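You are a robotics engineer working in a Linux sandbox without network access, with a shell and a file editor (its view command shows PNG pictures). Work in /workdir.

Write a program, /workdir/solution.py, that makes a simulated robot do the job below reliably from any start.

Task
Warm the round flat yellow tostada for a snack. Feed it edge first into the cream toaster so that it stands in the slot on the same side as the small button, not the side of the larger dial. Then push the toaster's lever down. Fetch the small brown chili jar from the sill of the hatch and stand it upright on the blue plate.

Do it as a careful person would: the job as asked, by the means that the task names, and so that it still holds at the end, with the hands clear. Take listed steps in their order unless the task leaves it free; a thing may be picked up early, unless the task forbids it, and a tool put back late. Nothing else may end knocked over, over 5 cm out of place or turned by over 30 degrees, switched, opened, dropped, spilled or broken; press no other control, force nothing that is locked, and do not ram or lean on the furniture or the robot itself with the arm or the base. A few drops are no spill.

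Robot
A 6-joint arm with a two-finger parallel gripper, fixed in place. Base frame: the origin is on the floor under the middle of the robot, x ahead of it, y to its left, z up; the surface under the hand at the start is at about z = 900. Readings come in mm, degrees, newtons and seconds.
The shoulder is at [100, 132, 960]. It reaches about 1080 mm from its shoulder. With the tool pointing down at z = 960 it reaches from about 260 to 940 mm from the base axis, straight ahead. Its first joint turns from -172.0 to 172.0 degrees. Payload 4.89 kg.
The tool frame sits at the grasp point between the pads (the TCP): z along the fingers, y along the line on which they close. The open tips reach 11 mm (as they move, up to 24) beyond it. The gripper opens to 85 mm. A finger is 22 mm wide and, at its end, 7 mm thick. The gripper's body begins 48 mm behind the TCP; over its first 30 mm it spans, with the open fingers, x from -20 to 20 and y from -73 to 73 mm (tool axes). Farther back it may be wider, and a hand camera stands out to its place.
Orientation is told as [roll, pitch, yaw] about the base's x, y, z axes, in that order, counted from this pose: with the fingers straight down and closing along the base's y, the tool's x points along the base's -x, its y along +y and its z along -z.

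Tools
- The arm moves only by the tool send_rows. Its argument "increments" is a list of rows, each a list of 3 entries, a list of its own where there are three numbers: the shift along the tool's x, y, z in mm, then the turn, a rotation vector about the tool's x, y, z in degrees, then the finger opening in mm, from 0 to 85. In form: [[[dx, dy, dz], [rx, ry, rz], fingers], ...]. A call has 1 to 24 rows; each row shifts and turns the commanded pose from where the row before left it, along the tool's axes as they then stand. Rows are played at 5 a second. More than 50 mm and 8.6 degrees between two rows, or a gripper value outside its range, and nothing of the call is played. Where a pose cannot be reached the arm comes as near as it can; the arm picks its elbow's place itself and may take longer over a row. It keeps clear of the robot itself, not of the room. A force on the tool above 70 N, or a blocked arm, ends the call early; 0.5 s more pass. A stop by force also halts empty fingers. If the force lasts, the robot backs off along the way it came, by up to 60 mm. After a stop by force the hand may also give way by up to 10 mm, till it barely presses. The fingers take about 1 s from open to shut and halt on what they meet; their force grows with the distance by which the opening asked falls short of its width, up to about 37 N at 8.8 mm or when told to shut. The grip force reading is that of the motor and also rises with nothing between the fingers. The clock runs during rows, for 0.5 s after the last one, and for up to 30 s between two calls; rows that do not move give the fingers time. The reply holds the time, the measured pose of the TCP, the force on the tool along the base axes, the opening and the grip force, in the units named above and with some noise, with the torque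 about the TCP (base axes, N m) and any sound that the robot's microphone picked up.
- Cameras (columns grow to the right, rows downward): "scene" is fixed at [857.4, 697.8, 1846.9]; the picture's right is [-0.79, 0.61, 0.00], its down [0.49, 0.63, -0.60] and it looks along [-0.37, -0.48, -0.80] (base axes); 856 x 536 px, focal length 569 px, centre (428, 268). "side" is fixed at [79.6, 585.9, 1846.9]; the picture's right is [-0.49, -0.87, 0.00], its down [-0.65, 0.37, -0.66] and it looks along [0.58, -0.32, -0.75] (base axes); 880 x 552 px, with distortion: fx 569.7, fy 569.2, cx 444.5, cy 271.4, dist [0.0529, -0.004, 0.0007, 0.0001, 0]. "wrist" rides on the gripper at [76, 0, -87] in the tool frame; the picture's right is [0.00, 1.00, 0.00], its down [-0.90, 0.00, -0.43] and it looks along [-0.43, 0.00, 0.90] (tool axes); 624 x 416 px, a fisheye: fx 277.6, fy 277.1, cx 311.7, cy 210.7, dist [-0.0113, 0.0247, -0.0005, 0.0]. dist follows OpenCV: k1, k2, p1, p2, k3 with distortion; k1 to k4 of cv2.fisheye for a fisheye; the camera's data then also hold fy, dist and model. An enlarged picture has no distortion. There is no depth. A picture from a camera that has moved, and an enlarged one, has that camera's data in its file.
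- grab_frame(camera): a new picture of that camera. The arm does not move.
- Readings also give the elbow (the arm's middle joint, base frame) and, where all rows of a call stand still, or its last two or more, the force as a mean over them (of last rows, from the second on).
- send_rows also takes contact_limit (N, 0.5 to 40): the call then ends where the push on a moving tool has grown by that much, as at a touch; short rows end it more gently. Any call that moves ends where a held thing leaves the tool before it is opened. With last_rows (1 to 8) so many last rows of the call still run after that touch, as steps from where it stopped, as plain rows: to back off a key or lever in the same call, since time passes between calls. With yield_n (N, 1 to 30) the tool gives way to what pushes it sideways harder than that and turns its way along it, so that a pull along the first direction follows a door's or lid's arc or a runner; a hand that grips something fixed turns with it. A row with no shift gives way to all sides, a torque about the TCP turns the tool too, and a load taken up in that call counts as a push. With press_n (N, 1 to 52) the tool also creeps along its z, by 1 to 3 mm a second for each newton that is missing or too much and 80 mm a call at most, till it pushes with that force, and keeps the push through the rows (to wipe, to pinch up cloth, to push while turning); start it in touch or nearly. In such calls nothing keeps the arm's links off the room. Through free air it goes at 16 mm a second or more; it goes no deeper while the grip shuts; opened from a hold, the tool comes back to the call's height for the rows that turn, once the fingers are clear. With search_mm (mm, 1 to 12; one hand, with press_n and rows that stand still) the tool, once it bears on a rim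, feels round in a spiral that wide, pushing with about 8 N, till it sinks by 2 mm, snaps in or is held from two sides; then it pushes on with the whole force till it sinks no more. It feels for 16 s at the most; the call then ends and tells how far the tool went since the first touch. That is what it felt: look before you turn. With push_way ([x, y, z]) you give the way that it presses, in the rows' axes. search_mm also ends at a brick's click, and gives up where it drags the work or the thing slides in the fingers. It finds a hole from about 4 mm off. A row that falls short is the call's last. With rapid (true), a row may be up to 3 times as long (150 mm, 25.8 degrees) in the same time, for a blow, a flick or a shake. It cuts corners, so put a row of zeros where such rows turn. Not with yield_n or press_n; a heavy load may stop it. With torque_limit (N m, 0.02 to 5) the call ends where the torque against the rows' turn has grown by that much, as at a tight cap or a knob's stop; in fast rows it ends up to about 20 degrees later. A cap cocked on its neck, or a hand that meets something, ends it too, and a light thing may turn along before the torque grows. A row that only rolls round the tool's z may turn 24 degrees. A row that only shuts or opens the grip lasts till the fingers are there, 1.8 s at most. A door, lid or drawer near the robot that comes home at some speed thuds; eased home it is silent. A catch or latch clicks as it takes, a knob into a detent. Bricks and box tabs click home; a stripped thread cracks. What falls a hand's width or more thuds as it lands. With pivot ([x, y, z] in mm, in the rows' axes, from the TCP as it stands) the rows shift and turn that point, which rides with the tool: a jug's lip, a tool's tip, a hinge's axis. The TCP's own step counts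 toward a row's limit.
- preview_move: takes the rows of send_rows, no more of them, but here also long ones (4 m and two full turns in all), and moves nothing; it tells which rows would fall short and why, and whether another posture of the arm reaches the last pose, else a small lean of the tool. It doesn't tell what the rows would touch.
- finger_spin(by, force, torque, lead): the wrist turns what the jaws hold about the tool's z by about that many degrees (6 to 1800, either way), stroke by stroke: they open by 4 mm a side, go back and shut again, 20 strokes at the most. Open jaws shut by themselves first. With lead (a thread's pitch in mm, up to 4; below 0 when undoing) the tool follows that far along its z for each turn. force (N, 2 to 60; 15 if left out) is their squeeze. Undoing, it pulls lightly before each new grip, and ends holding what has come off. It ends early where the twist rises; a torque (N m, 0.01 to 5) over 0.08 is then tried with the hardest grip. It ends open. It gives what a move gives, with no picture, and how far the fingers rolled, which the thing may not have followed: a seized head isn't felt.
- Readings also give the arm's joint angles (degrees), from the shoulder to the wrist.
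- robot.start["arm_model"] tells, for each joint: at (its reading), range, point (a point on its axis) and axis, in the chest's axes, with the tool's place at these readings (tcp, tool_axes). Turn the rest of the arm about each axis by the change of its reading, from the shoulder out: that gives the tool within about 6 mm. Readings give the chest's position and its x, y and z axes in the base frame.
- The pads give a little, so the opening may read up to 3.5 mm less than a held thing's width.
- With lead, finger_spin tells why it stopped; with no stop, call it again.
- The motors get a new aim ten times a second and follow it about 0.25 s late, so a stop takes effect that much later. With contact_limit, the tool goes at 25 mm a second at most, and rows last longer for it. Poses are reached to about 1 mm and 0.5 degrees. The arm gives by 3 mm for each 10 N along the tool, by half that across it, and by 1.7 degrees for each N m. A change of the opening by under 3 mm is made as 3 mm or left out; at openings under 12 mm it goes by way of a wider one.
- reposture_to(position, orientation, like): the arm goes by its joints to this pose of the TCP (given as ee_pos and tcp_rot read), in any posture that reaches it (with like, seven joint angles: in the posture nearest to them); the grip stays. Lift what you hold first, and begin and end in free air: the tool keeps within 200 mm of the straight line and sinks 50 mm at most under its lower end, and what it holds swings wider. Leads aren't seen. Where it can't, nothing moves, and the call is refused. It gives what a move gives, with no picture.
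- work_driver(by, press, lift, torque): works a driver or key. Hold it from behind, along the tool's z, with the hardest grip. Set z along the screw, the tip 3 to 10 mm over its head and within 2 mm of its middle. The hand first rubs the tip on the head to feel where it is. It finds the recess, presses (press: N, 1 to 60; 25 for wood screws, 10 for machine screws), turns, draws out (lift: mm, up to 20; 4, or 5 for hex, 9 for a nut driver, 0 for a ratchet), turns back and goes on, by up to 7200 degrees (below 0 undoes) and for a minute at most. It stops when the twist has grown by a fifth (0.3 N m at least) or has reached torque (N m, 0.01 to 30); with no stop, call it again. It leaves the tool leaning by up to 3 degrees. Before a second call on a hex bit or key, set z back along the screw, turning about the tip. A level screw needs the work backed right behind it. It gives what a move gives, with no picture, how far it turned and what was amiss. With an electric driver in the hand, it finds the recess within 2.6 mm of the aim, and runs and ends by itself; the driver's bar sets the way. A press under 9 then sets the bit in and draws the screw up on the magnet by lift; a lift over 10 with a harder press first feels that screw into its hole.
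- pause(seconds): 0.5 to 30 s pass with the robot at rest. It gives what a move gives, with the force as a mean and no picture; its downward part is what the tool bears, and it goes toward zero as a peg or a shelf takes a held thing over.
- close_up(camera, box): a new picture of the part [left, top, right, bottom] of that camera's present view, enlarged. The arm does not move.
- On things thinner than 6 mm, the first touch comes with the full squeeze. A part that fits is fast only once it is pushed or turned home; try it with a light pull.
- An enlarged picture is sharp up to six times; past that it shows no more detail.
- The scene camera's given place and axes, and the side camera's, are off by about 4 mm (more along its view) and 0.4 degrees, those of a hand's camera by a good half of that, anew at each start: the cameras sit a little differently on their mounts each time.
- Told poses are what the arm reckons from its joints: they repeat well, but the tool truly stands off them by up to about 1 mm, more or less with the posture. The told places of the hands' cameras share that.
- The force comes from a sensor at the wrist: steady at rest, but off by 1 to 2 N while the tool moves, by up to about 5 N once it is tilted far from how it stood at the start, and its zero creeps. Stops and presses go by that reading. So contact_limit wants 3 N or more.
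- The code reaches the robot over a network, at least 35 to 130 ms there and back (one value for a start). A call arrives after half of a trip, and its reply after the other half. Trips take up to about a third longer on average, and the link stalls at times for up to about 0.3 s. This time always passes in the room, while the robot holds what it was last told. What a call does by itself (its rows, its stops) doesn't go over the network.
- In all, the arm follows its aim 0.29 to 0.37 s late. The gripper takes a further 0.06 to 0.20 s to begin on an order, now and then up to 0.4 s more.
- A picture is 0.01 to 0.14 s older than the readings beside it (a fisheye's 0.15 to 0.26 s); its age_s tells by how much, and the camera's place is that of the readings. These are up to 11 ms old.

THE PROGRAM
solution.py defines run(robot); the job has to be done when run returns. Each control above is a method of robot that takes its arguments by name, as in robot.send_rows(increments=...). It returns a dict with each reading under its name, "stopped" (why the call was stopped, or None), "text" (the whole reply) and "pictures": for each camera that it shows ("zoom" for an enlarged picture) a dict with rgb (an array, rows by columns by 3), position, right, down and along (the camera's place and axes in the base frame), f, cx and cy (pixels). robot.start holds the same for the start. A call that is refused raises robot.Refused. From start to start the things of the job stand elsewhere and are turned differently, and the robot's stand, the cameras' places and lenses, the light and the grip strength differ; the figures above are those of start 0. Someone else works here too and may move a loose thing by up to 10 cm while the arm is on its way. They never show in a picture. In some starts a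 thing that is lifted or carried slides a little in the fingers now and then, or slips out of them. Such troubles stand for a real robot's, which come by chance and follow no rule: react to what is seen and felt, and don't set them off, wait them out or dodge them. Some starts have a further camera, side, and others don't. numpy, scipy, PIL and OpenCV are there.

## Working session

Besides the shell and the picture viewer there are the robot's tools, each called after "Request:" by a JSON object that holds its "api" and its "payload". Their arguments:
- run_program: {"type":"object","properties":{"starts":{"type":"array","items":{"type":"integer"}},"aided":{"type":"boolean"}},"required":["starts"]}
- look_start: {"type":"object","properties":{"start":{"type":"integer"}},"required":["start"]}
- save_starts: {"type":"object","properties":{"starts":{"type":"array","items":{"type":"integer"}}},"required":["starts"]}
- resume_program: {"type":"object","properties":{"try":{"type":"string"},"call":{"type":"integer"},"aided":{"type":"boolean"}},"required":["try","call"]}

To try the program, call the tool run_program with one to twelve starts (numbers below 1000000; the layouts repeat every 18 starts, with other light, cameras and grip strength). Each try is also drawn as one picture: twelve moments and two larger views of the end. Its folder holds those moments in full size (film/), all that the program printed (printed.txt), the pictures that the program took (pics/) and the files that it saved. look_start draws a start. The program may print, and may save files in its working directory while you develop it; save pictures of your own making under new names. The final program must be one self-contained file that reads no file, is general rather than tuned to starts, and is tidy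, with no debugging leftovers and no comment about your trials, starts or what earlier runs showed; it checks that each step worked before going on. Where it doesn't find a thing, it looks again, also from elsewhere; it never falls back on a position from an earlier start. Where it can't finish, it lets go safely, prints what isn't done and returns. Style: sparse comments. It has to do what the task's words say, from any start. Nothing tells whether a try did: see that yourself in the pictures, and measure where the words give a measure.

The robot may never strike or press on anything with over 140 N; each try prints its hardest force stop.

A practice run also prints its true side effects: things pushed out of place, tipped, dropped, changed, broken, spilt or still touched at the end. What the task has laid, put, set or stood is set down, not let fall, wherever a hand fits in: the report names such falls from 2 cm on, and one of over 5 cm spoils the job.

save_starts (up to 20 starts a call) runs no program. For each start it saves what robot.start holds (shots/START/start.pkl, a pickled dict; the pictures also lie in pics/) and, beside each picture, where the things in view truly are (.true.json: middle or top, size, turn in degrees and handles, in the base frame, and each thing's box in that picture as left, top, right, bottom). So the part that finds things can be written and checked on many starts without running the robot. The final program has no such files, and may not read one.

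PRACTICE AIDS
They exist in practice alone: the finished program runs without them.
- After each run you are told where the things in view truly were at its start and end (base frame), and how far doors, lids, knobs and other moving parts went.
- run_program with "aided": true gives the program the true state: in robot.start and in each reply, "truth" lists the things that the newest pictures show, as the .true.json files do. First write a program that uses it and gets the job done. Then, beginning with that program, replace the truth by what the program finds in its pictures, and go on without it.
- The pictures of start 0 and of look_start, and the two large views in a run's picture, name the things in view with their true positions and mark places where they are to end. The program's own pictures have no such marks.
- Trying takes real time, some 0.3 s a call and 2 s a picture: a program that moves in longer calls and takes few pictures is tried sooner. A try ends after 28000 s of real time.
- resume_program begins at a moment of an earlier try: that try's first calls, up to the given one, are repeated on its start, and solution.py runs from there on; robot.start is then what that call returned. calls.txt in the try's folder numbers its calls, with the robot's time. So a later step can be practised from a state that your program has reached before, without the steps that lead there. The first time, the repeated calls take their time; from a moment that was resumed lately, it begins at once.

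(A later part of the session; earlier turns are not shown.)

```bash
cd /workdir && cat dev/see.py dev/calib.py
```

```text
def tones(rgb):
    return np.log(np.asarray(rgb, np.float32) + 10)


def brightness(rgb):
    return tones(rgb).mean(-1)


def yellowness(rgb):
    t = tones(rgb)
    return 1.4 * t[..., 0] - t[..., 2]


def blueness(rgb):
    t = tones(rgb)
    return t[..., 2] - t[..., 0]


def redness(rgb):
    t = tones(rgb)
    return t[..., 0] - t[..., 1] - np.maximum(t[..., 1] - t[..., 2], 0)


def grid(origin, a, b, a_values, b_values):
    return origin + a_values[:, None, None] * a + b_values[None, :, None] * b


def level_grid(centre, half, step):
    values = np.arange(-half, half + step / 2, step)
    return grid(centre, AHEAD, LEFT, values, values)


def summits(score, count, spacing):
    peaks = np.argwhere((score == ndimage.maximum_filter(score, spacing)) & (score > 0))
    return sorted(map(tuple, peaks), key=lambda p: -score[p])[:count]


def fit_rim(view, centre, radius, tint, least):
    angles = np.radians(np.arange(0, 360, 4))
    spokes = np.column_stack([np.cos(angles), np.sin(angles), 0 * angles])
    for slack in (14, 6):
        radii = radius + np.arange(-slack, slack, 0.5)
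        profile = tint(view.sample(centre + spokes[:, None] * radii[:, None]))
        fall = -ndimage.gaussian_filter1d(profile, 2.5, axis=1, order=1, mode="nearest")
        rim = (centre + spokes * radii[fall.argmax(1), None])[fall.max(1) > 0.012, :2]
        if len(rim) < least * len(angles):
            return None
        fit = optimize.least_squares(lambda x: np.linalg.norm(rim - x[:2], axis=1) - x[2],
                                     [*centre[:2], radius], loss="cauchy", f_scale=1.0)
        centre = at_height(fit.x, centre[2])
    share = np.sum(abs(fit.fun) < 1 + radius / 70) / len(angles)
    return (share, centre) if share > least and abs(fit.x[2] / radius - 1) < 0.06 else None


def find_disc(view, near, half, radius, tint, least=0.55):
    """The middle of a level disc of that tint, of whose rim at least the given share shows."""
    step = radius / 14
    points = level_grid(near, half + 1.4 * radius, step)
    shade = np.clip(tint(view.sample(points)), *np.percentile(tint(view.rgb), [50, 100]))
    r = np.hypot(*np.mgrid[-19:20, -19:20]) / 14
    inside, around = r < 0.93, (r > 1.07) & (r < 1.35)
    score = cv2.filter2D(shade.astype(np.float32), -1, inside / inside.sum() - around / around.sum())
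    score[np.linalg.norm(points - near, axis=-1) > half] = 0
    fits = [fit_rim(view, points[p], radius, tint, least) for p in summits(score - 0.08, 6, 15)]
    fits = [f for f in fits if f]
    return max(fits, key=lambda f: f[0])[1] if fits else None


def spot_toaster(view, near, half):
    step = 5.0
    values = np.arange(-half, half, step)
    best = (0.0, None, None)
    for yaw in range(0, 180, 5):
        axis = turn(UP, yaw) @ AHEAD
        points = grid(near, axis, np.cross(UP, axis), values, values)
        light = brightness(view.sample(points))

        def patch(length, width, along, across):
            mean = cv2.blur(light, (round(width / step), round(length / step)))
            return np.roll(mean, (-round(along / step), -round(across / step)), (0, 1))

        shell = [patch(55, 5, a, s * (COVER[1] + 9)) for s in (1, -1) for a in (-55, 0, 55)]
        shell += [patch(5, 65, s * (COVER[0] + 12), 0) for s in (1, -1)]
        slots = [patch(45, 15, a, s * SLOT_OFFSET) for s in (1, -1) for a in (-45, 0, 45)]
        score = (np.min(shell, 0) + np.mean(shell, 0) - np.max(slots, 0) - np.mean(slots, 0)) / 2
        k = np.unravel_index(score.argmax(), score.shape)
        if score[k] > best[0]:
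            best = (score[k], points[k], axis)
    return best


def fit_cover(view, centre, axis):
    """Fits the outline of the toaster's metal cover and of its two slots."""
    side = np.cross(UP, axis)
    tone = view.sample(grid(centre, axis, side, np.arange(-140.0, 141), np.arange(-100.0, 101)), tones(view.rgb))
    along, across = np.linspace(-75, 75, 30), np.linspace(-45, 45, 30)
    long_lines = np.array([(a, s * b) for s in (1, -1) for b in (COVER[1], SLOT_OFFSET + 13, SLOT_OFFSET - 13) for a in along])
    short_lines = np.array([(s * a, b) for s in (1, -1) for a in (COVER[0], COVER[0] - 9) for b in across])
    shell = np.array([(a, s * (COVER[1] + 6)) for s in (1, -1) for a in along] + [(s * (COVER[0] + 7), b) for s in (1, -1) for b in across])

    def mismatch(x, slopes):
        def mean(image, points):
            return ndimage.map_coordinates(image, (points @ turn(UP, x[2])[:2, :2].T + x[:2] + [140, 100]).T, order=1).mean()
        return mean(np.maximum(*slopes), shell) - mean(slopes[0], short_lines) / 2 - mean(slopes[1], long_lines)

    x = None
    for blur in (2.5, 1.2):
        slopes = [np.tanh(4 * blur * np.linalg.norm(ndimage.gaussian_filter(tone, (blur, blur, 0), order), axis=2))
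                  for order in ((1, 0, 0), (0, 1, 0))]
        if x is None:
            x = min(itertools.product(range(-24, 25, 4), range(-18, 19, 3), range(-8, 9, 2)), key=lambda x: mismatch(np.array(x), slopes))
        fit = optimize.minimize(mismatch, x, (slopes,), "Nelder-Mead", options=dict(initial_simplex=x + blur * np.eye(4, 3), xatol=0.1, fatol=1e-3))
        x = fit.x
    return -fit.fun, centre + x[0] * axis + x[1] * side, turn(UP, x[2]) @ axis


def mark_radius(view, toaster, sign):
    """The radius of the dark control low on one half of the toaster's face."""
    points = grid(at_height(toaster.at(-TOASTER_FACE, 0, 0), COUNTER), UP, sign * toaster.side,
                  np.arange(0.0, 100), np.arange(-60.0, 61))
    light = tones(view.sample(points))[..., 0]
    return ndimage.distance_transform_edt(light < np.percentile(light, 60) - 0.7)[22:60, 75:110].max()


def lever_is_down(view, toaster):
    def light(drop):
        points = grid(toaster.lever - (drop + 5) * UP, toaster.axis, toaster.side, np.arange(-4.0, 5), np.r_[-13.0:-5, 6.0:14])
        return np.median(brightness(view.sample(points)))
    return light(LEVER_TRAVEL) < light(LEVER_TRAVEL / 2) - 0.4


def in_slot(view, toaster):
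    """Whether a yellow streak runs along the chosen slot and none along the other."""
    def streak(side):
        points = grid(toaster.at(0, side * SLOT_OFFSET, 12), toaster.axis, toaster.side, np.arange(-40.0, 41, 2), np.arange(-20.0, 21))
        return np.median(ndimage.uniform_filter(-blueness(view.sample(points)), (5, 2)).max(1))
    return streak(toaster.slot_side) - streak(-toaster.slot_side) > 0.22


def slid_across(view, centre, R):
    """How far the held tostada lies off centre along the tool's x, by where its rim ends in the picture."""
    xs = np.arange(15.0, 100)
    yellow = -blueness(view.sample(grid(centre, R[:, 0], R[:, 1], xs, np.arange(-8.0, 9))))
    streak = ndimage.uniform_filter(yellow, 3)[:, 6:11].max(1) - yellow[:, [0, 1, -2, -1]].mean(1)
    return np.clip(xs[np.cumsum(streak - np.median(streak[:20]) / 2).argmax()] - TOSTADA_RADIUS, -25, 25)


def find_edge(view, near, inward, span):
    offsets = np.arange(-span, span, 1.0)
    best = None
    for yaw in np.arange(-30, 30.1, 0.5):
        normal = turn(UP, yaw) @ inward
        points = grid(near, normal, np.cross(UP, normal), offsets, np.arange(-170, 171, 4.0))
        rgb = view.sample(points)
        rise = ndimage.gaussian_filter1d(tones(rgb)[..., 0], 1.5, axis=0, order=1)
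        rise[ndimage.minimum_filter1d(rgb.max(-1), 9, axis=0) == 0] = 0
        score = np.median(rise, axis=1)
        if best is None or score.max() > best[0]:
            best = (score.max(), near + offsets[score.argmax()] * normal, normal)
    score, point, normal = best
    outside = (point - view.pos) @ normal
    if score < 0.08 or outside < 5:
        return None
    return point + normal * outside * WORKTOP_THICKNESS / (view.pos[2] - point[2]), normal


class Jar:
    """The middle of the jar's cap, and its axis from the foot to the cap."""

    def __init__(self, cap, axis=UP):
        self.cap, self.axis, self.upright = cap, axis, axis[2] > 0.5
        self.top = cap + CAP_HEIGHT / 2 * axis
        self.foot = self.top - JAR_HEIGHT * axis
        self.middle = (self.top + self.foot) / 2
        self.rests_on = self.foot if self.upright else self.middle - JAR_RADIUS * UP
        self.on_sill = self.rests_on[2] > COUNTER + 90

    def rims(self, *ends):
        across = frame(self.axis, np.ones(3))[:, 0]
        ring = JAR_RADIUS * Rotation.from_rotvec(np.outer(range(0, 360, 10), self.axis), degrees=True).apply(across)
        return np.vstack([end + ring for end in ends])

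    def cap_rims(self):
        return self.rims(self.top, self.top - CAP_HEIGHT * self.axis)

    def beside(self, points):
        spine = np.linspace(self.cap, self.foot + 10 * self.axis, 5)
        return spatial.distance.cdist(points[:, :2], spine[:, :2]).min(1) - JAR_RADIUS


def outline(pixels):
    """Middle and mean radius of the convex hull."""
    m = cv2.moments(cv2.convexHull(np.float32(pixels).reshape(-1, 2)))
    return np.array([m["m10"], m["m01"]]) / m["m00"], np.sqrt(m["m00"] / np.pi)


def red_mask(view):
    return np.uint8(redness(cv2.GaussianBlur(view.rgb, (0, 0), 0.7)) > 0.35)


def red_spots(view):
    for contour in cv2.findContours(red_mask(view), cv2.RETR_EXTERNAL, cv2.CHAIN_APPROX_NONE)[0]:
        if cv2.contourArea(contour) > max(30, 0.25 * np.ptp(contour, axis=0).max() ** 2):
            pixel, radius = outline(contour)
            yield pixel, radius + 0.3


def brown_share(view, jar):
    sideways = unit(np.cross(jar.axis, jar.cap - view.pos))
    t = tones(view.sample(grid(jar.foot, jar.axis, sideways, np.arange(4.0, 48, 3), np.arange(-15.0, 16, 3))))
    warm, warmer = t[..., 0] - t[..., 1], t[..., 1] - t[..., 2]
    return np.mean((warm > 0.12) & (warm < 0.7) & (warmer > 0.05) & (warmer < 0.7))


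def crossing(origins, rays):
    across = np.eye(3) - rays[:, :, None] * rays[:, None]
    return np.linalg.solve(across.sum(0), np.einsum("nij,nj->i", across, origins))


def find_cap(views, within):
    """The middle of the jar's cap: where most views agree on a red patch of its size, best beside a brown body."""
    spots = [(k, view.pos, view.rays(pixel), radius / view.f[0])
             for k, view in enumerate(views) for pixel, radius in red_spots(view)]
    if len(spots) < 2:
        return None
    owners, origins, rays, sizes = map(np.array, zip(*spots))
    best = (0, None)
    for pair in map(list, itertools.combinations(range(len(spots)), 2)):
        if owners[pair[0]] == owners[pair[1]] or abs(rays[pair[0]] @ rays[pair[1]]) > np.cos(np.radians(8)):
            continue
        point = crossing(origins[pair], rays[pair])
        distance = np.sum((point - origins) * rays, 1)
        miss = np.linalg.norm(origins + distance[:, None] * rays - point, axis=1)
        size = sizes * distance / JAR_RADIUS
        agree = (miss < 2 + distance / 60) & (size > 0.42) & (size < 1.2)
        if agree[pair].all() and within(point):
            point = crossing(origins[agree], rays[agree])
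            poses = [Jar(point)] + [Jar(point, turn(UP, yaw) @ AHEAD) for yaw in range(0, 360, 45)]
            brown = max(np.mean([brown_share(views[k], jar) for k in owners[agree]]) for jar in poses)
            score = np.minimum(size[agree], 0.9).sum() + 3 * brown
            best = max(best, (score, point), key=lambda b: b[0])
    return best[1]


def shades(view):
    """Pictures, scaled from 0 to 1, of what is red and of what is red or brown."""
    rgb = cv2.GaussianBlur(view.rgb, (0, 0), 1.0)
    return np.clip((redness(rgb) - 0.1) / 0.7, 0, 1), np.clip((tones(rgb)[..., 0] - tones(rgb)[..., 1]) / 0.3, 0, 1)


def contrast(view, shade, points, shifts):
    """How well the outline of these points parts a shade inside from its lack outside, at each shift."""
    hull = cv2.convexHull(np.float32(view.project(points)))[:, 0]
    hull = np.vstack([hull, hull[:1]])
    run = np.cumsum(np.linalg.norm(np.diff(hull, axis=0, prepend=hull[:1]), axis=1))
    pixels = np.column_stack([np.interp(np.arange(40) / 40 * run[-1], run, column) for column in hull.T])
    distance = np.linalg.norm(points.mean(0) - view.pos)
    rim = view.pos + distance * view.rays(pixels)
    along = unit(np.roll(rim, -1, 0) - np.roll(rim, 1, 0))
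    step = np.cross(along, unit(rim - view.pos)) * (1.2 + distance / 200)
    inside, outside = (view.sample(rim + way * step + shifts[:, None], shade) for way in (-1, 1))
    return np.tanh(1.75 * (inside - outside)).mean(1)


def offsets(half, step, heights=(0,)):
    return np.vstack([level_grid(z * UP, half, step).reshape(-1, 3) for z in heights])


def fit_lying(views, cap):
    """The jar on its side, by the outlines of its cap and of its whole body."""
    pictures = [(view, *shades(view)) for view in views]
    jar = Jar(cap, AHEAD)
    for yaws, shifts in ((range(0, 360, 10), offsets(18, 3)), (range(-10, 11, 2), offsets(4, 1))):
        jars = [Jar(jar.cap, turn(UP, yaw) @ jar.axis) for yaw in yaws]
        scores = np.array([sum(contrast(view, red, jar.cap_rims(), shifts) + contrast(view, warm, jar.rims(jar.top, jar.foot), shifts)
                               for view, red, warm in pictures) for jar in jars])
        k, shift = np.unravel_index(scores.argmax(), scores.shape)
        jar = Jar(jar.cap + shifts[shift], jars[k].axis)
    return jar


def jar_near(view, jar, within):
    """The jar in one picture, if it is within that distance of its place and at the same height."""
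    red, seen = shades(view)[0], jar
    for shifts in (offsets(within + 6, 2 + within / 70, (-4, 0, 4)), offsets(6, 1, range(-6, 7, 2))):
        scores = contrast(view, red, seen.cap_rims(), shifts) - (shifts[:, 2] / 25) ** 2
        seen = Jar(seen.cap + at_height(shifts[scores.argmax()], 0), jar.axis)
    return seen if scores.max() > (0.55 if jar.upright else 0.4) and np.linalg.norm(seen.cap - jar.cap) < within else None


def slid_down(view, jar):
    """How far under its expected place the held jar's cap shows."""
    red = red_mask(view)

    def overlap(drop):
        hull = cv2.convexHull(np.int32(view.project(jar.cap_rims() - drop * UP)))
        return np.sum(red[cv2.fillConvexPoly(np.zeros_like(red), hull, 1) > 0] - 0.4)
    return max(range(-10, 46, 2), key=overlap)


def fit_mount_shift(views, twist):
    """Where the hand camera sits, from the outline of the open pads against the changing background."""
    light = ndimage.gaussian_filter(brightness(np.max([view.rgb for view in views], 0)), 0.7)
    lens = copy.copy(views[0])
    lens.pos, lens.axes = CAM_AT, CAM_AXES
    lens.remount(np.r_[0, 0, 0, twist])
    edges = [((10, 43.1, 11), (-10, 43.1, 11), -LEFT), ((-11, 43.1, 9), (-11, 43.1, -22), -LEFT),
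             ((11, 44.5, 11), (11, 49.5, 11), UP), ((11, 50.6, 10), (11, 50.6, 3), LEFT)]
    outside, inside = (np.vstack([(np.linspace(a, b, 10) + offset * out) * [1, s, 1] for a, b, out in edges for s in (1, -1)])
                       for offset in (0.7, -0.7))
    best = np.zeros(3)
    for span in (9, 1.5, 0.4):
        shifts = best + np.array(list(itertools.product(np.linspace(-span, span, 19), repeat=3)))
        a, b = (lens.sample(points - (shifts @ CAM_AXES)[:, None], light) for points in (outside, inside))
        best = shifts[np.tanh(2 * (a - b)).mean(1).argmax()]
    return best


def fit_mount(views):
    """How the hand camera really sits on the hand (shift, turn), from features seen in several views."""
    sift = cv2.SIFT_create(1500, contrastThreshold=0.015)
    features = []
    for view in views:
        spots, marks = sift.detectAndCompute(cv2.cvtColor(view.rgb, cv2.COLOR_RGB2GRAY), None)
        features.append((view, view.rays([s.pt for s in spots]) @ view.axes.T, marks))
    pairs = []
    for (v, rays_v, marks_v), (w, rays_w, marks_w) in itertools.combinations(features, 2):
        matches = [m for m, n in cv2.BFMatcher().knnMatch(marks_v, marks_w, 2) if m.distance < 0.75 * n.distance]
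        a, b = rays_v[[m.queryIdx for m in matches]], rays_w[[m.trainIdx for m in matches]]
        moved = np.linalg.norm(a - b, axis=1) > 0.02
        pairs.append((v, w, a[moved], b[moved]))

    def misses(twist, shift):
        R = Rotation.from_rotvec(twist, degrees=True).as_matrix()
        parts = []
        for v, w, a, b in pairs:
            base = unit(w.pos + shift @ w.axes - v.pos - shift @ v.axes)
            a, b = a @ R.T @ v.axes, b @ R.T @ w.axes
            parts.append(v.f[0] * np.cross(a, b) @ base / np.sqrt(np.sum(np.cross(a, base) ** 2 + np.cross(b, base) ** 2, 1)))
        return np.concatenate(parts)

    twist = np.zeros(3)
    good = abs(misses(twist, np.zeros(3))) < 6
    for scale in (1.5, 0.4, 0.4):
        shift = fit_mount_shift(views, twist)
        twist = optimize.least_squares(lambda x: np.r_[misses(x, shift)[good], x], twist, loss="cauchy", f_scale=scale).x
    return np.r_[shift, twist]
```

```bash
cd /workdir && cat dev/reach.py dev/depth.py
```

```text
def fingertip(opening):
    return np.interp(opening, [0, 30, 44, 58, 72, 85], [23.5, 23.3, 22, 19.5, 16, 11])


def rod(a, b, radius, count=0):
    count = count or int(np.linalg.norm(np.subtract(a, b)) / radius * 1.3) + 2
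    return np.column_stack([np.linspace(a, b, count), np.full(count, radius)])


@functools.cache
def hand_balls(opening):
    """The hand as balls (x, y, z, radius) in the tool frame."""
    tip, half = fingertip(opening), opening / 2
    rods = [rod((0, 0, -70), (0, 0, -90), 22), rod((0, 0, -120), (0, 0, -275), 41),
            rod((40, 0, -120), (81, 0, -100), 22), [[-42, 0, -102, 26]]]
    for s in (1, -1):
        rods += [rod((x, s * (half + 3.7), tip - 3.7), (x, s * (half + 3.7), tip - 12), 4.2) for x in (-7.5, 7.5)]
        rods += [rod((x, s * (half + 7), tip - 13), (x, s * (half + 8), tip - 40), 7.5) for x in (-4.5, 4.5)]
        rods += [rod((x, s * (half + 26), tip - 50), (x, s * 63, -82), 7.5, 11) for x in (-7, 7)]
        rods.append(rod((0, s * (half + 8), tip - 50), (0, s * 26, -80), 19, 5))
    return np.vstack(rods)


def arm_balls(kin, q, tool_balls):
    p, R, joints = kin.forward(q)
    across = unit(joints[4] - joints[3])
    elbow = joints[2] - across * ((joints[2] - joints[3]) @ across)
    links = np.vstack([np.linspace(elbow, joints[3], 9), np.linspace(joints[3], joints[4], 4)])
    return np.vstack([np.column_stack([p + tool_balls[:, :3] @ R.T, tool_balls[:, 3]]),
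                      np.column_stack([links, np.full(len(links), 52)])])


def raised(q, degrees):
    """The posture swung up at the shoulder, which works even with the arm stretched out."""
    return q - [0, degrees, 0, 0, 0, 0]


def spare(distance, balls):
    return (distance(balls[..., :3]) - balls[..., 3]).min(-1)


def box(centre, axis, half):
    def distance(points):
        outside = abs((points - centre) @ np.column_stack([axis, np.cross(UP, axis), UP])) - half
        return np.linalg.norm(np.maximum(outside, 0), axis=-1) + np.minimum(outside.max(-1), 0)
    return distance


class Surroundings:
    """What stands around the jar: the nearest bottle, which can be moved, and a height map of the rest."""
    CELL, CELLS, LAYERS = 4.0, 200, 95

    def __init__(self, cloud, jar):
        self.level = jar.rests_on[2]
        self.corner = at_height(jar.cap - self.CELL * (self.CELLS - 1) / 2, self.level - 20)
        self.layers = self.corner[2] + self.CELL * np.arange(self.LAYERS)
        own = (jar.beside(cloud) < 13) & (cloud[:, 2] < jar.cap[2] + 30)
        near = abs(cloud - jar.cap)[:, :2].max(1) < self.CELL * (self.CELLS / 2 - 1)
        cloud = cloud[near & ~own & (abs(cloud[:, 2] - self.level - 150) < 165)]
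        cloud = cloud[spatial.cKDTree(cloud).query(cloud, [12])[0][:, 0] < 7]
        heights = np.zeros((self.CELLS, self.CELLS))
        np.maximum.at(heights, self.cells(cloud), cloud[:, 2])
        heights = ndimage.median_filter(heights, 3)
        flat = ndimage.binary_opening(abs(heights - self.level) < 12, iterations=2)
        if flat.sum() < 40:
            raise Failed("no surface is seen under the jar")
        # The surface is taken to run on behind the things that stand on it.
        middle, sides, angle = cv2.minAreaRect(np.argwhere(flat).astype(np.float32))
        across = turn(UP, angle)[:2, np.argmin(sides)]
        self.from_edge = (min(sides) / 2 - abs((np.dstack(np.indices(flat.shape)) - middle) @ across)) * self.CELL
        # The surface is mapped a little low: fingertips may come close to it.
        bare = (self.from_edge >= 0) * (self.level - 15)
        self.heights = np.where(heights > self.level + 25, heights, bare)
        self.bottle = min(self.slim_tops(cloud, jar), key=lambda top: np.linalg.norm(top - jar.cap), default=None)
        if self.bottle is not None:
            rings = np.hypot(*np.indices(flat.shape) - np.reshape(self.cells(self.bottle), (2, 1, 1))).round()
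            profile = [np.percentile(self.heights[rings == ring], 70) if ring < 11 else 0 for ring in range(40)]
            self.bottle_field = self.signed_distances(np.array(profile))
            self.heights = np.where(rings < 12, bare, self.heights)
        things, _ = ndimage.label(self.heights > self.level, np.ones((3, 3)))
        specks = np.bincount(things.ravel())[things] < 7
        self.heights = np.where(specks, bare, self.heights)
        self.field = self.signed_distances(self.heights)

    def cells(self, points):
        return tuple(np.clip(np.round((points - self.corner)[..., :2] / self.CELL), 0, self.CELLS - 1).astype(int).T)

    def slim_tops(self, cloud, jar):
        labels, count = ndimage.label(self.heights > self.level + 90)
        for label in range(1, count + 1):
            points = cloud[(labels[self.cells(cloud)] == label) & (cloud[:, 2] > self.level + 75)]
            if len(points) < 200:
                continue
            crown = points[points[:, 2] > np.percentile(points[:, 2], 95) - 12]
            top = at_height(np.percentile(crown, [8, 92], axis=0).mean(0), np.median(crown[:, 2]))
            spread = np.percentile(np.linalg.norm((points - top)[:, :2], axis=1), 95)
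            if spread < 40 and np.linalg.norm((top - jar.cap)[:2]) < 260 and top[2] < self.level + 220:
                yield top

    def signed_distances(self, heights):
        filled = self.layers <= heights[..., None]
        return (ndimage.distance_transform_edt(~filled) - ndimage.distance_transform_edt(filled)) * self.CELL

    def to_rest(self, points):
        cells = np.moveaxis(points - self.corner, -1, 0) / self.CELL
        return ndimage.map_coordinates(self.field, cells, order=1, cval=200)

    def to_bottle(self, points):
        if self.bottle is None:
            return np.full(points.shape[:-1], 200.0)
        cells = np.array([np.linalg.norm((points - self.bottle)[..., :2], axis=-1), points[..., 2] - self.corner[2]]) / self.CELL
        return ndimage.map_coordinates(self.bottle_field, cells, order=1, cval=200)

    def distance(self, points):
        return np.minimum(self.to_rest(points), self.to_bottle(points))

    def spot_between(self, start, goal):
        """A spot well within the surface, a little short of where it comes nearest to the goal."""
        spots = self.corner[:2] + self.CELL * np.argwhere(self.from_edge >= min(95, self.from_edge.max()))
        return spots[np.argmin(spatial.distance.cdist(spots, [start[:2], goal[:2]]) @ [0.38, 1])]

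    def bottle_shifts(self, jar):
        """Short straight moves that keep the bottle on the sill and off its neighbours."""
        free = ndimage.distance_transform_edt(self.heights <= self.level) * self.CELL
        for length, bearing in itertools.product((38, 70, 100, 140), range(0, 360, 15)):
            shift = length * turn(UP, bearing) @ AHEAD
            way = np.linspace(self.bottle, self.bottle + shift, 15)
            gaps = np.minimum(free[self.cells(way)], jar.beside(way))
            borne = self.from_edge[self.cells(way)]
            if borne[-1] >= min(borne[0], 38) and gaps.min() >= min(gaps[0] - 1, 40):
                yield shift


def upright_pinches(kin, top, bites, steepest, opening):
    """Level pinches of a standing cylinder that cover so much of its top: pose, opening and handicap."""
    outward = unit(at_height(top - kin.base, 0))
    holds = [(bite, 0) for bite in bites] + [(min(bites), 8)]
    for lean, bearing, flip, (bite, depth) in itertools.product(range(0, steepest + 1, 5), range(-90, 91, 6), (1, -1), holds):
        heading = turn(UP, bearing) @ outward
        R = frame(leaning(heading, lean), flip * (heading + UP))
        covered = min(9 / max(abs(R[2, 0]), 0.1), (19 - depth) / -R[2, 2])
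        handicap = 0.12 * abs(lean - 15) + 0.2 * depth + 0.7 * (max(bites) - bite) + 6 * (R[:, 1] @ outward) ** 2
        yield top - (bite - covered) * UP - depth * R[:, 2], R, opening, handicap


def lying_pinches(jar):
    """Pinches across a jar on its side. Those that lean toward its foot can stand it up at once."""
    slants = (0, 58), (0, JAR_OPENING), (20, 74), (-20, 74), (36, 85), (-36, 85)
    for (skew, opening), pitch, roll, flip, depth in itertools.product(
            slants, range(-60, 61, 10), range(-24, 25, 8), (1, -1), (3, 7, 12)):
        along = turn(UP, skew) @ jar.axis
        R = frame(turn(along, roll) @ leaning(-along, pitch), flip * along)
        detour = 0 if pitch >= (30 if flip > 0 else 40) else 5 if jar.on_sill else 20
        handicap = 0.1 * abs(roll) + 0.2 * abs(skew) + 0.7 * depth + detour + 7 * (opening < JAR_OPENING)
        yield jar.middle + 2 * jar.axis - depth * R[:, 2], R, opening, handicap


class Pinches:
    """Those pinches that are in reach and stay above a floor, with the space that the arm sweeps on the way."""

    def __init__(self, kin, poses, width, floor):
        found = []
        shut = hand_balls(width)
        for p, R, opening, handicap in poses:
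            q = kin.inverse(p, R)
            if q is None or q[2] < 10 or abs(q[4] - 90) > 65:
                continue
            balls = arm_balls(kin, q, hand_balls(opening))
            if min(np.min(balls[:, 2] - balls[:, 3]), np.min(p[2] + shut[:, :3] @ R[2] - shut[:, 3])) < floor:
                continue
            swept = Rotation.from_rotvec(np.outer([0, 2, 5, 9], turn(UP, q[0]) @ -LEFT), degrees=True).as_matrix()
            centres = kin.base + (balls[:, :3] - kin.base) @ swept.swapaxes(1, 2)
            sweep = np.column_stack([centres.reshape(-1, 3), np.tile(balls[:, 3], 4)]).astype(np.float32)
            found.append((q, opening, sweep, handicap + 0.3 * max(22 - q[2], 0) + abs(q[5]) / 200))
        if not found:
            raise Failed("it is out of reach")
        self.postures, self.openings, self.balls, self.handicaps = map(np.array, zip(*found))

    def best(self, room):
        k = np.argmax(np.minimum(room, 22) - self.handicaps)
        return (self.postures[k], float(self.openings[k])), room[k]


def depth_maps(views, hidden):
    """Semi-global plane sweep: a point map for each view, on a shared pinhole grid."""
    K = np.array([[170.0, 0, 200], [0, 170.0, 150], [0, 0, 1]])
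    cols, rows = np.meshgrid(np.arange(400), np.arange(230))
    rays = np.dstack([cols, rows, np.ones_like(cols)]) @ np.linalg.inv(K).T
    textures = []
    for view in views:
        points = view.pos + rays @ view.axes
        tone = view.sample(points, tones(cv2.GaussianBlur(view.rgb.astype(np.float32), (0, 0), 1.0)))
        grey = tone.mean(2)
        slope = np.dstack([cv2.Sobel(grey, -1, 1, 0), cv2.Sobel(grey, -1, 0, 1)])
        texture = np.dstack([slope / (np.linalg.norm(slope, axis=2, keepdims=True) + 0.25),
                             tone[..., 0] - tone[..., 2], 0.7 * grey])
        texture[view.sample(points, (~hidden).astype(np.float32)) < 1] = np.nan
        textures.append(texture)
    nearness = np.linspace(1e-5, 1 / 140, 128)
    maps = []
    for view, own in zip(views, textures):
        cost = np.empty((*cols.shape, len(nearness)), np.float32)
        for k, near in enumerate(nearness):
            each = []
            for other, texture in zip(views, textures):
                if other is not view:
                    plane = other.axes @ view.axes.T + np.outer(other.axes @ (view.pos - other.pos), [0, 0, near])
                    seen = cv2.warpPerspective(texture, K @ plane @ np.linalg.inv(K), cols.shape[::-1],
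                                               flags=cv2.INTER_LINEAR | cv2.WARP_INVERSE_MAP, borderValue=[np.nan] * 4)
                    each.append(cv2.blur(np.fmin(cv2.transform(cv2.absdiff(seen, own), np.ones((1, 4))), 0.9), (3, 3)))
            cost[..., k] = np.sort(each, 0)[:3].mean(0)
        total = np.zeros_like(cost)
        for way, axes in itertools.product((1, -1), [(0, 1, 2), (1, 0, 2)]):
            run = 0 * cost.transpose(axes)[0]
            for line, total_line in zip(cost.transpose(axes)[::way], total.transpose(axes)[::way]):
                run = line + np.minimum(np.minimum(run, ndimage.minimum_filter1d(run, 3) + 0.08), 1.0)
                run -= run.min(1, keepdims=True)
                total_line += run
        depth = 1 / nearness[total.argmin(-1)]
        depth[np.isnan(own[..., 0])] = np.nan
        maps.append(depth.astype(np.float32))
    return K, rays, maps


def point_cloud(views, hidden):
    K, rays, maps = depth_maps(views, hidden)
    cloud = []
    for view, depth in zip(views, maps):
        points = view.pos + rays @ view.axes * depth[..., None]
        votes = 0
        for other, other_depth in zip(views, maps):
            p = ((points - other.pos) @ other.axes.T @ K.T).astype(np.float32)
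            seen = cv2.remap(other_depth, p[..., 0] / p[..., 2], p[..., 1] / p[..., 2], cv2.INTER_NEAREST)
            votes = votes + (abs(seen - p[..., 2]) < 9)
        cloud.append(points[votes >= 3])
    return np.vstack(cloud)


def hand_mask(view, opening):
    """Pixels of the hand camera that show the fingers or lie outside the lens."""
    rays = view.rays(np.dstack(np.meshgrid(*map(np.arange, view.rgb.shape[1::-1])))) @ view.axes.T
    hidden = rays[..., 2] < np.cos(np.radians(60))
    for *centre, radius in hand_balls(opening):
        c = CAM_AXES @ (centre - CAM_AT)
        if c[2] > 30:
            hidden |= rays @ unit(c) > np.cos(np.arcsin(min((radius + 4) / np.linalg.norm(c), 1)))
    return hidden
```

```bash
cd /workdir && sed -n 1,330p dev/job.py
```

```text
class Toaster:
    def __init__(self, centre, axis):
        self.centre, self.axis, self.side = centre, axis, np.cross(UP, axis)
        self.lever = self.at(-LEVER_OUT, 0, -LEVER_DROP)
        self.slot_side = None

    def at(self, along, across, up):
        return self.centre + along * self.axis + across * self.side + up * UP


class Job:
    def __init__(self, robot):
        self.robot = robot
        self.arm = Arm(robot)
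        self.kin = self.arm.kin
        self.mount = np.zeros(6)
        self.solids = {}
        self.load, self.taken_at = NO_LOAD, None
        self.views = []
        self.toaster = self.edge = self.tostada = self.plate = None
        self.jar = self.around = self.jar_grasp = self.sill_level = None
        self.in_hand = self.pushed_at = None
        self.set_aside = []

    # Moving

    def distance(self, points):
        return np.min([solid(points) for solid in self.solids.values()] + [points[..., 2] - COUNTER + 200], axis=0)

    def room(self, postures):
        tool = np.vstack([hand_balls(round(self.arm.gap)), self.load])
        return spare(self.distance, np.vstack([arm_balls(self.kin, q, tool) for q in postures]))

    def posture(self, p, R):
        q = self.kin.inverse(p, R)
        if q is None:
            raise Failed("a pose is out of reach")
        return q

    def in_reach(self, p, R):
        q = self.kin.inverse(p, R)
        return q is not None and q[2] > 10

    def must(self, done):
        if not done:
            raise Failed(self.arm.reply["stopped"])

    def go(self, goal, pace=42.0):
        """Moves by the joints, by way of raised postures where the direct way lacks room."""
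        start = self.arm.q
        enough = min(30, self.room([start]), self.room([goal])) - 3
        best = (-np.inf, None)
        for first, last in ((0, 0), (8, 0), (0, 8), (8, 8), (16, 16), (28, 28)):
            legs = list(itertools.pairwise([start, raised(start, first), raised(goal, last), goal]))
            legs = [(a, b) for a, b in legs if np.any(a != b)]
            room = min([self.room(np.linspace(a, b, 20)) for a, b in legs], default=enough)
            best = max(best, (room, legs), key=lambda b: b[0])
            if room >= enough:
                break
        for _, q in best[1]:
            self.must(self.arm.swing(q, pace))

    def go_straight(self, goal, pace):
        """Like go, but keeps the tool on a straight line where reach and room allow."""
        path = self.arm.straight(*self.kin.forward(goal)[:2])
        postures = [self.kin.inverse(*path(share)) for share in np.linspace(0, 1, 24)]
        if all(q is not None for q in postures) and abs(np.diff(postures, axis=0)).max() < 15 and self.room(postures) > 12:
            self.must(self.arm.follow(path, pace))
        else:
            self.go(goal, pace)

    def line(self, p, R=None, pace=42.0):
        self.must(self.arm.line(p, R, pace))

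    def touch_down(self, depth, R=None, limit=3):
        """Lowers the tool until it meets something; False if it met nothing."""
        met = not self.arm.line(self.arm.p - depth * UP, R, pace=3, contact_limit=limit)
        if met and "force" not in self.arm.reply["stopped"]:
            self.must(False)
        return met

    def holds(self):
        return len(self.load) > 0 and self.arm.gap > 2.5 and self.arm.reply["gripper_force"] > 5

    def grip(self, widths, load):
        self.arm.fingers(0)
        if not widths[0] < self.arm.gap < widths[1]:
            self.arm.fingers(min(widths[1] + 20, 85))
            raise Failed("the fingers did not close on it")
        self.load, self.taken_at = load, self.arm.q

    def release(self, opening):
        self.arm.fingers(opening)
        self.load = NO_LOAD

    def above(self, q, height):
        return raised(q, np.degrees(height / np.linalg.norm((self.kin.forward(q)[0] - self.kin.base)[:2])))

    def lifted(self, q, height):
        """The posture raised straight up where the reach allows."""
        p, R, _ = self.kin.forward(q)
        return self.posture(p + height * UP, R) if self.in_reach(p + height * UP, R) else self.above(q, height)

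    def withdraw(self):
        """Takes the hand up and clear."""
        arm = self.arm
        arm.rest(3)
        if not self.holds():
            self.load = NO_LOAD
            if arm.R[2, 2] > -0.2:
                arm.line(arm.p - 60 * arm.R[:, 2], pace=20)
        for _ in range(6):
            if arm.p[2] < COUNTER + 380 and arm.q[1] > -30:
                arm.swing(self.above(arm.q, 140), pace=30)

    def let_go(self):
        """Returns whatever is still held to where it was taken, or else sets it down below."""
        arm = self.arm
        if self.holds():
            with contextlib.suppress(Failed):
                self.go(self.above(self.taken_at, 110), pace=30)
                self.must(arm.swing(self.above(self.taken_at, 20), pace=15))
            arm.line(at_height(arm.p, COUNTER), pace=4, contact_limit=4)
            self.release(min(arm.gap + 22, 85))
            self.withdraw()

    def attempt(self, step, tries=4):
        """Runs a step until it works, looking afresh each time. Returns the last trouble, or None."""
        troubles = []
        while len(troubles) < tries and sum(isinstance(trouble, Missing) for trouble in troubles) < 2:
            try:
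                return step()
            except Exception as error:
                troubles.append(error)
            self.views, self.jar_grasp = [], None
            self.withdraw()
        self.let_go()
        return str(troubles[-1])

    # Looking

    def look(self):
        time.sleep(0.3)
        return View(self.robot.grab_frame(camera="wrist")["pictures"]["wrist"]).remount(self.mount)

    def look_from(self, eye, target, down_hint):
        for twist in (0, -30, 30, -60, 60):
            q = self.kin.inverse(*aim(eye, target, turn(UP, twist) @ down_hint))
            if q is not None:
                self.go(q)
                return self.look()
        raise Failed("a viewpoint is out of reach")

    def look_out(self, bearing, eye_reach, target_reach, twist):
        outward = turn(UP, bearing) @ AHEAD
        return self.look_from(at_height(self.kin.base + eye_reach * outward, COUNTER + 600),
                              at_height(self.kin.base + target_reach * outward, COUNTER), turn(UP, twist) @ outward)

    def fixed_views(self):
        names = [name for name in self.robot.start["pictures"] if name != "wrist"]
        return [View(self.robot.grab_frame(camera=name)["pictures"][name]) for name in names]

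    def look_round(self):
        views = [View(self.robot.start["pictures"]["wrist"])]
        views += [self.look_out(*station) for station in
                  ((-12, 420, 640, 90), (0, 320, 680, 0), (14, 480, 560, -90), (-4, 640, 600, -150),
                   (30, 620, 850, -150), (52, 620, 850, -150))]
        self.mount = fit_mount(views)
        self.views = [view.remount(self.mount) for view in views]

    def search(self, find, name):
        """Applies find to the pictures at hand, then to new ones from around the robot."""
        for bearing in (None, 0, 25, -25, 50, -50, 75):
            if bearing is not None:
                self.views = self.views[-6:] + [self.look_out(bearing - 8, 380, 680, 0), self.look_out(bearing + 8, 600, 780, -150)]
            found = find(self.views) if self.views else None
            if found is not None:
                return found
        raise Missing(f"{name} is not seen")

    def search_disc(self, radius, height, tint, name):
        def agreed(views):
            middle = at_height(self.kin.base + 550 * AHEAD, COUNTER + height)
            found = [disc for view in views if (disc := find_disc(view, middle, 600, radius, tint)) is not None]
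            groups = [[other for other in found if np.linalg.norm(other - disc) < 15] for disc in found[::-1]]
            return next((np.mean(group, axis=0) for group in groups if len(group) > 1), None)
        return self.search(agreed, name)

    def search_tostada(self):
        self.tostada = self.search_disc(TOSTADA_RADIUS, TOSTADA_THICKNESS, yellowness, "the tostada")

    def search_plate(self):
        self.plate = self.search_disc(PLATE_RADIUS, PLATE_HEIGHT, blueness, "the blue plate")

    # The toaster

    def look_at_slots(self, toaster):
        return self.look_from(toaster.at(-190, 0, 220), toaster.centre, toaster.axis)

    def look_at_controls(self, toaster):
        return self.look_from(toaster.at(-350, 0, 110), toaster.at(-120, 0, -110), toaster.axis)

    def study_toaster(self):
        def spot(views):
            middle = at_height(self.kin.base + 600 * AHEAD, COUNTER + TOASTER_HEIGHT)
            score, centre, axis = max((spot_toaster(view, middle, 600) for view in views), key=lambda s: s[0])
            return Toaster(centre, axis * np.sign(axis @ (centre - self.kin.base))) if score > 1.5 else None

        toaster = self.search(spot, "the toaster")
        score, centre, axis = fit_cover(self.look_at_slots(toaster), toaster.centre, toaster.axis)
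        if score < 0.4:
            raise Failed("the toaster's slots are not seen")
        toaster = Toaster(centre, axis)
        self.solids["toaster"] = box(toaster.at(-10, 0, -95), axis, (150, 85, 95))
        view = self.look_at_controls(toaster)
        left, right = (mark_radius(view, toaster, sign) for sign in (1, -1))
        if min(left, right) < 3 or max(left, right) < 1.3 * min(left, right):
            raise Failed("the button and the dial cannot be told apart")
        toaster.slot_side = 1 if left < right else -1
        self.toaster = toaster

    def push_lever(self):
        if self.toaster is None:
            self.study_toaster()
        arm, toaster = self.arm, self.toaster
        R = frame(leaning(toaster.axis, 25), -toaster.axis)
        touch = toaster.lever - toaster.axis - fingertip(0) * R[:, 2] + 5 * UP
        arm.opening = 0.0
        self.go(self.posture(touch + 40 * UP - 10 * toaster.axis, R))
        self.line(touch + 12 * UP, R)
        arm.settle(touch + 12 * UP, R)
        bottom = touch - LEVER_TRAVEL * UP
        for _ in range(3):
            arm.line(bottom - 8 * UP, R, pace=5, contact_limit=15)
            if arm.p[2] < bottom[2] + 1.5:
                break
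        self.pushed_at, arm.heard = arm.time, ""
        self.line(at_height(bottom, arm.p[2] + 25) - 12 * toaster.axis, R, pace=15)
        self.line(touch - 88 * toaster.axis + 56 * UP, R)
        if not lever_is_down(self.look(), toaster):
            self.toaster = None
            raise Failed("the lever did not stay down")

    def let_toaster_finish(self):
        """A toaster that is about to pop is seen through, so that nothing is left about to move."""
        arm = self.arm
        while self.pushed_at and TOASTING[0] < arm.time - self.pushed_at < TOASTING[1] and "pop" not in arm.heard:
            arm.note(self.robot.pause(seconds=3))
        if "pop" in arm.heard:
            arm.note(self.robot.pause(seconds=3))

    # The tostada

    def study_edge(self):
        inward = self.toaster.axis
        for back in (240, 330, 420):
            eye = at_height(self.tostada - back * inward, COUNTER + 330)
            view = self.look_from(eye, at_height(eye + 200 * inward, COUNTER), inward)
            self.edge = find_edge(view, at_height(self.tostada - back / 2 * inward, COUNTER), inward, back / 2)
            if self.edge is not None:
                point, inward = self.edge
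                self.solids["counter"] = box(at_height(point + 1000 * inward, 0), inward, (1000, 2000, COUNTER + PLATE_HEIGHT))
                return
        raise Failed("the counter's edge is not seen")

    def side_grasp(self, centre):
        """A level tool orientation that reaches a tostada at the edge, well away from the wrist's dead point."""
        for skew, flip in itertools.product((12, 0, 20, -12, 28), (1, -1)):
            z = turn(UP, skew) @ self.edge[1]
            R = frame(z, flip * np.cross(UP, z))
            postures = [self.kin.inverse(centre + offset, R) for offset in (-45 * z, -130 * z, 110 * UP - 130 * z, 110 * UP + 40 * z)]
            if all(q is not None and abs(q[4] - 90) < 70 for q in postures):
                return R
        return None

    def overhang_spot(self):
        point, inward = self.edge
        nearest = self.tostada + ((point - self.tostada) @ inward + 14) * inward
        for shift in sorted(range(-240, 241, 20), key=abs):
            spot = nearest + shift * np.cross(UP, inward)
            from_plate = np.linalg.norm((np.linspace(self.tostada, spot) - self.plate)[:, :2], axis=1)
            clear = from_plate.min() > min(from_plate[0] - 3, PLATE_RADIUS + TOSTADA_RADIUS + 5)
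            if clear and np.linalg.norm((spot - self.kin.base)[:2]) > 340 and self.side_grasp(spot) is not None:
                return spot
        raise Failed("no part of the counter's edge is in reach")

    def slide_to_edge(self):
        """Draws the tostada along with the fingertips until it juts out over the edge."""
        arm, inward = self.arm, self.edge[1]
        R = frame(leaning(inward, 22), -inward)
        tcp_from_tip = 4 * UP - fingertip(0) * R[:, 2]
        arm.opening = 0.0
        spot = self.overhang_spot()
        self.go(self.posture(self.tostada + 18 * inward + tcp_from_tip + 120 * UP, R))
        for _ in range(16):
            seen = find_disc(self.look(), self.tostada, 130, TOSTADA_RADIUS, yellowness)
            if seen is None:
                self.line(arm.p + 150 * UP - 40 * inward, R)
                seen = find_disc(self.look(), self.tostada, 200, TOSTADA_RADIUS, yellowness)
            if seen is None:
                raise Failed("the tostada is no longer seen")
            if np.linalg.norm(seen - self.tostada) > 40:
                self.tostada = seen
                spot = self.overhang_spot()
            self.tostada = seen
            way = spot - seen
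            if abs(way @ inward) < 3.5 and np.linalg.norm(way) < 25:
                return
            hover = seen + 18 * inward + tcp_from_tip + 45 * UP
            if np.linalg.norm(hover - arm.p) > 30:
                self.line(hover, R)
                continue
            self.line(hover - 35 * UP, R, pace=20)
            if not self.touch_down(22, R):
                raise Failed("the tostada is not felt")
            self.must(arm.line(arm.p + way * min(1, 90 / np.linalg.norm(way)), R, pace=4.5,
                               press_n=5, push_way=(R.T @ -UP).tolist()))
            self.tostada = at_height(arm.p - tcp_from_tip - 18 * inward, seen[2])
            self.line(arm.p + 45 * UP, R, pace=25)
        raise Failed("the tostada does not follow the fingers")

    def pick_tostada(self):
        arm, (point, inward) = self.arm, self.edge
        centre = self.tostada - 2 * UP
        R = self.side_grasp(centre)
        if R is None:
            raise Failed("the tostada cannot be reached from the side")
        z = R[:, 2]
```

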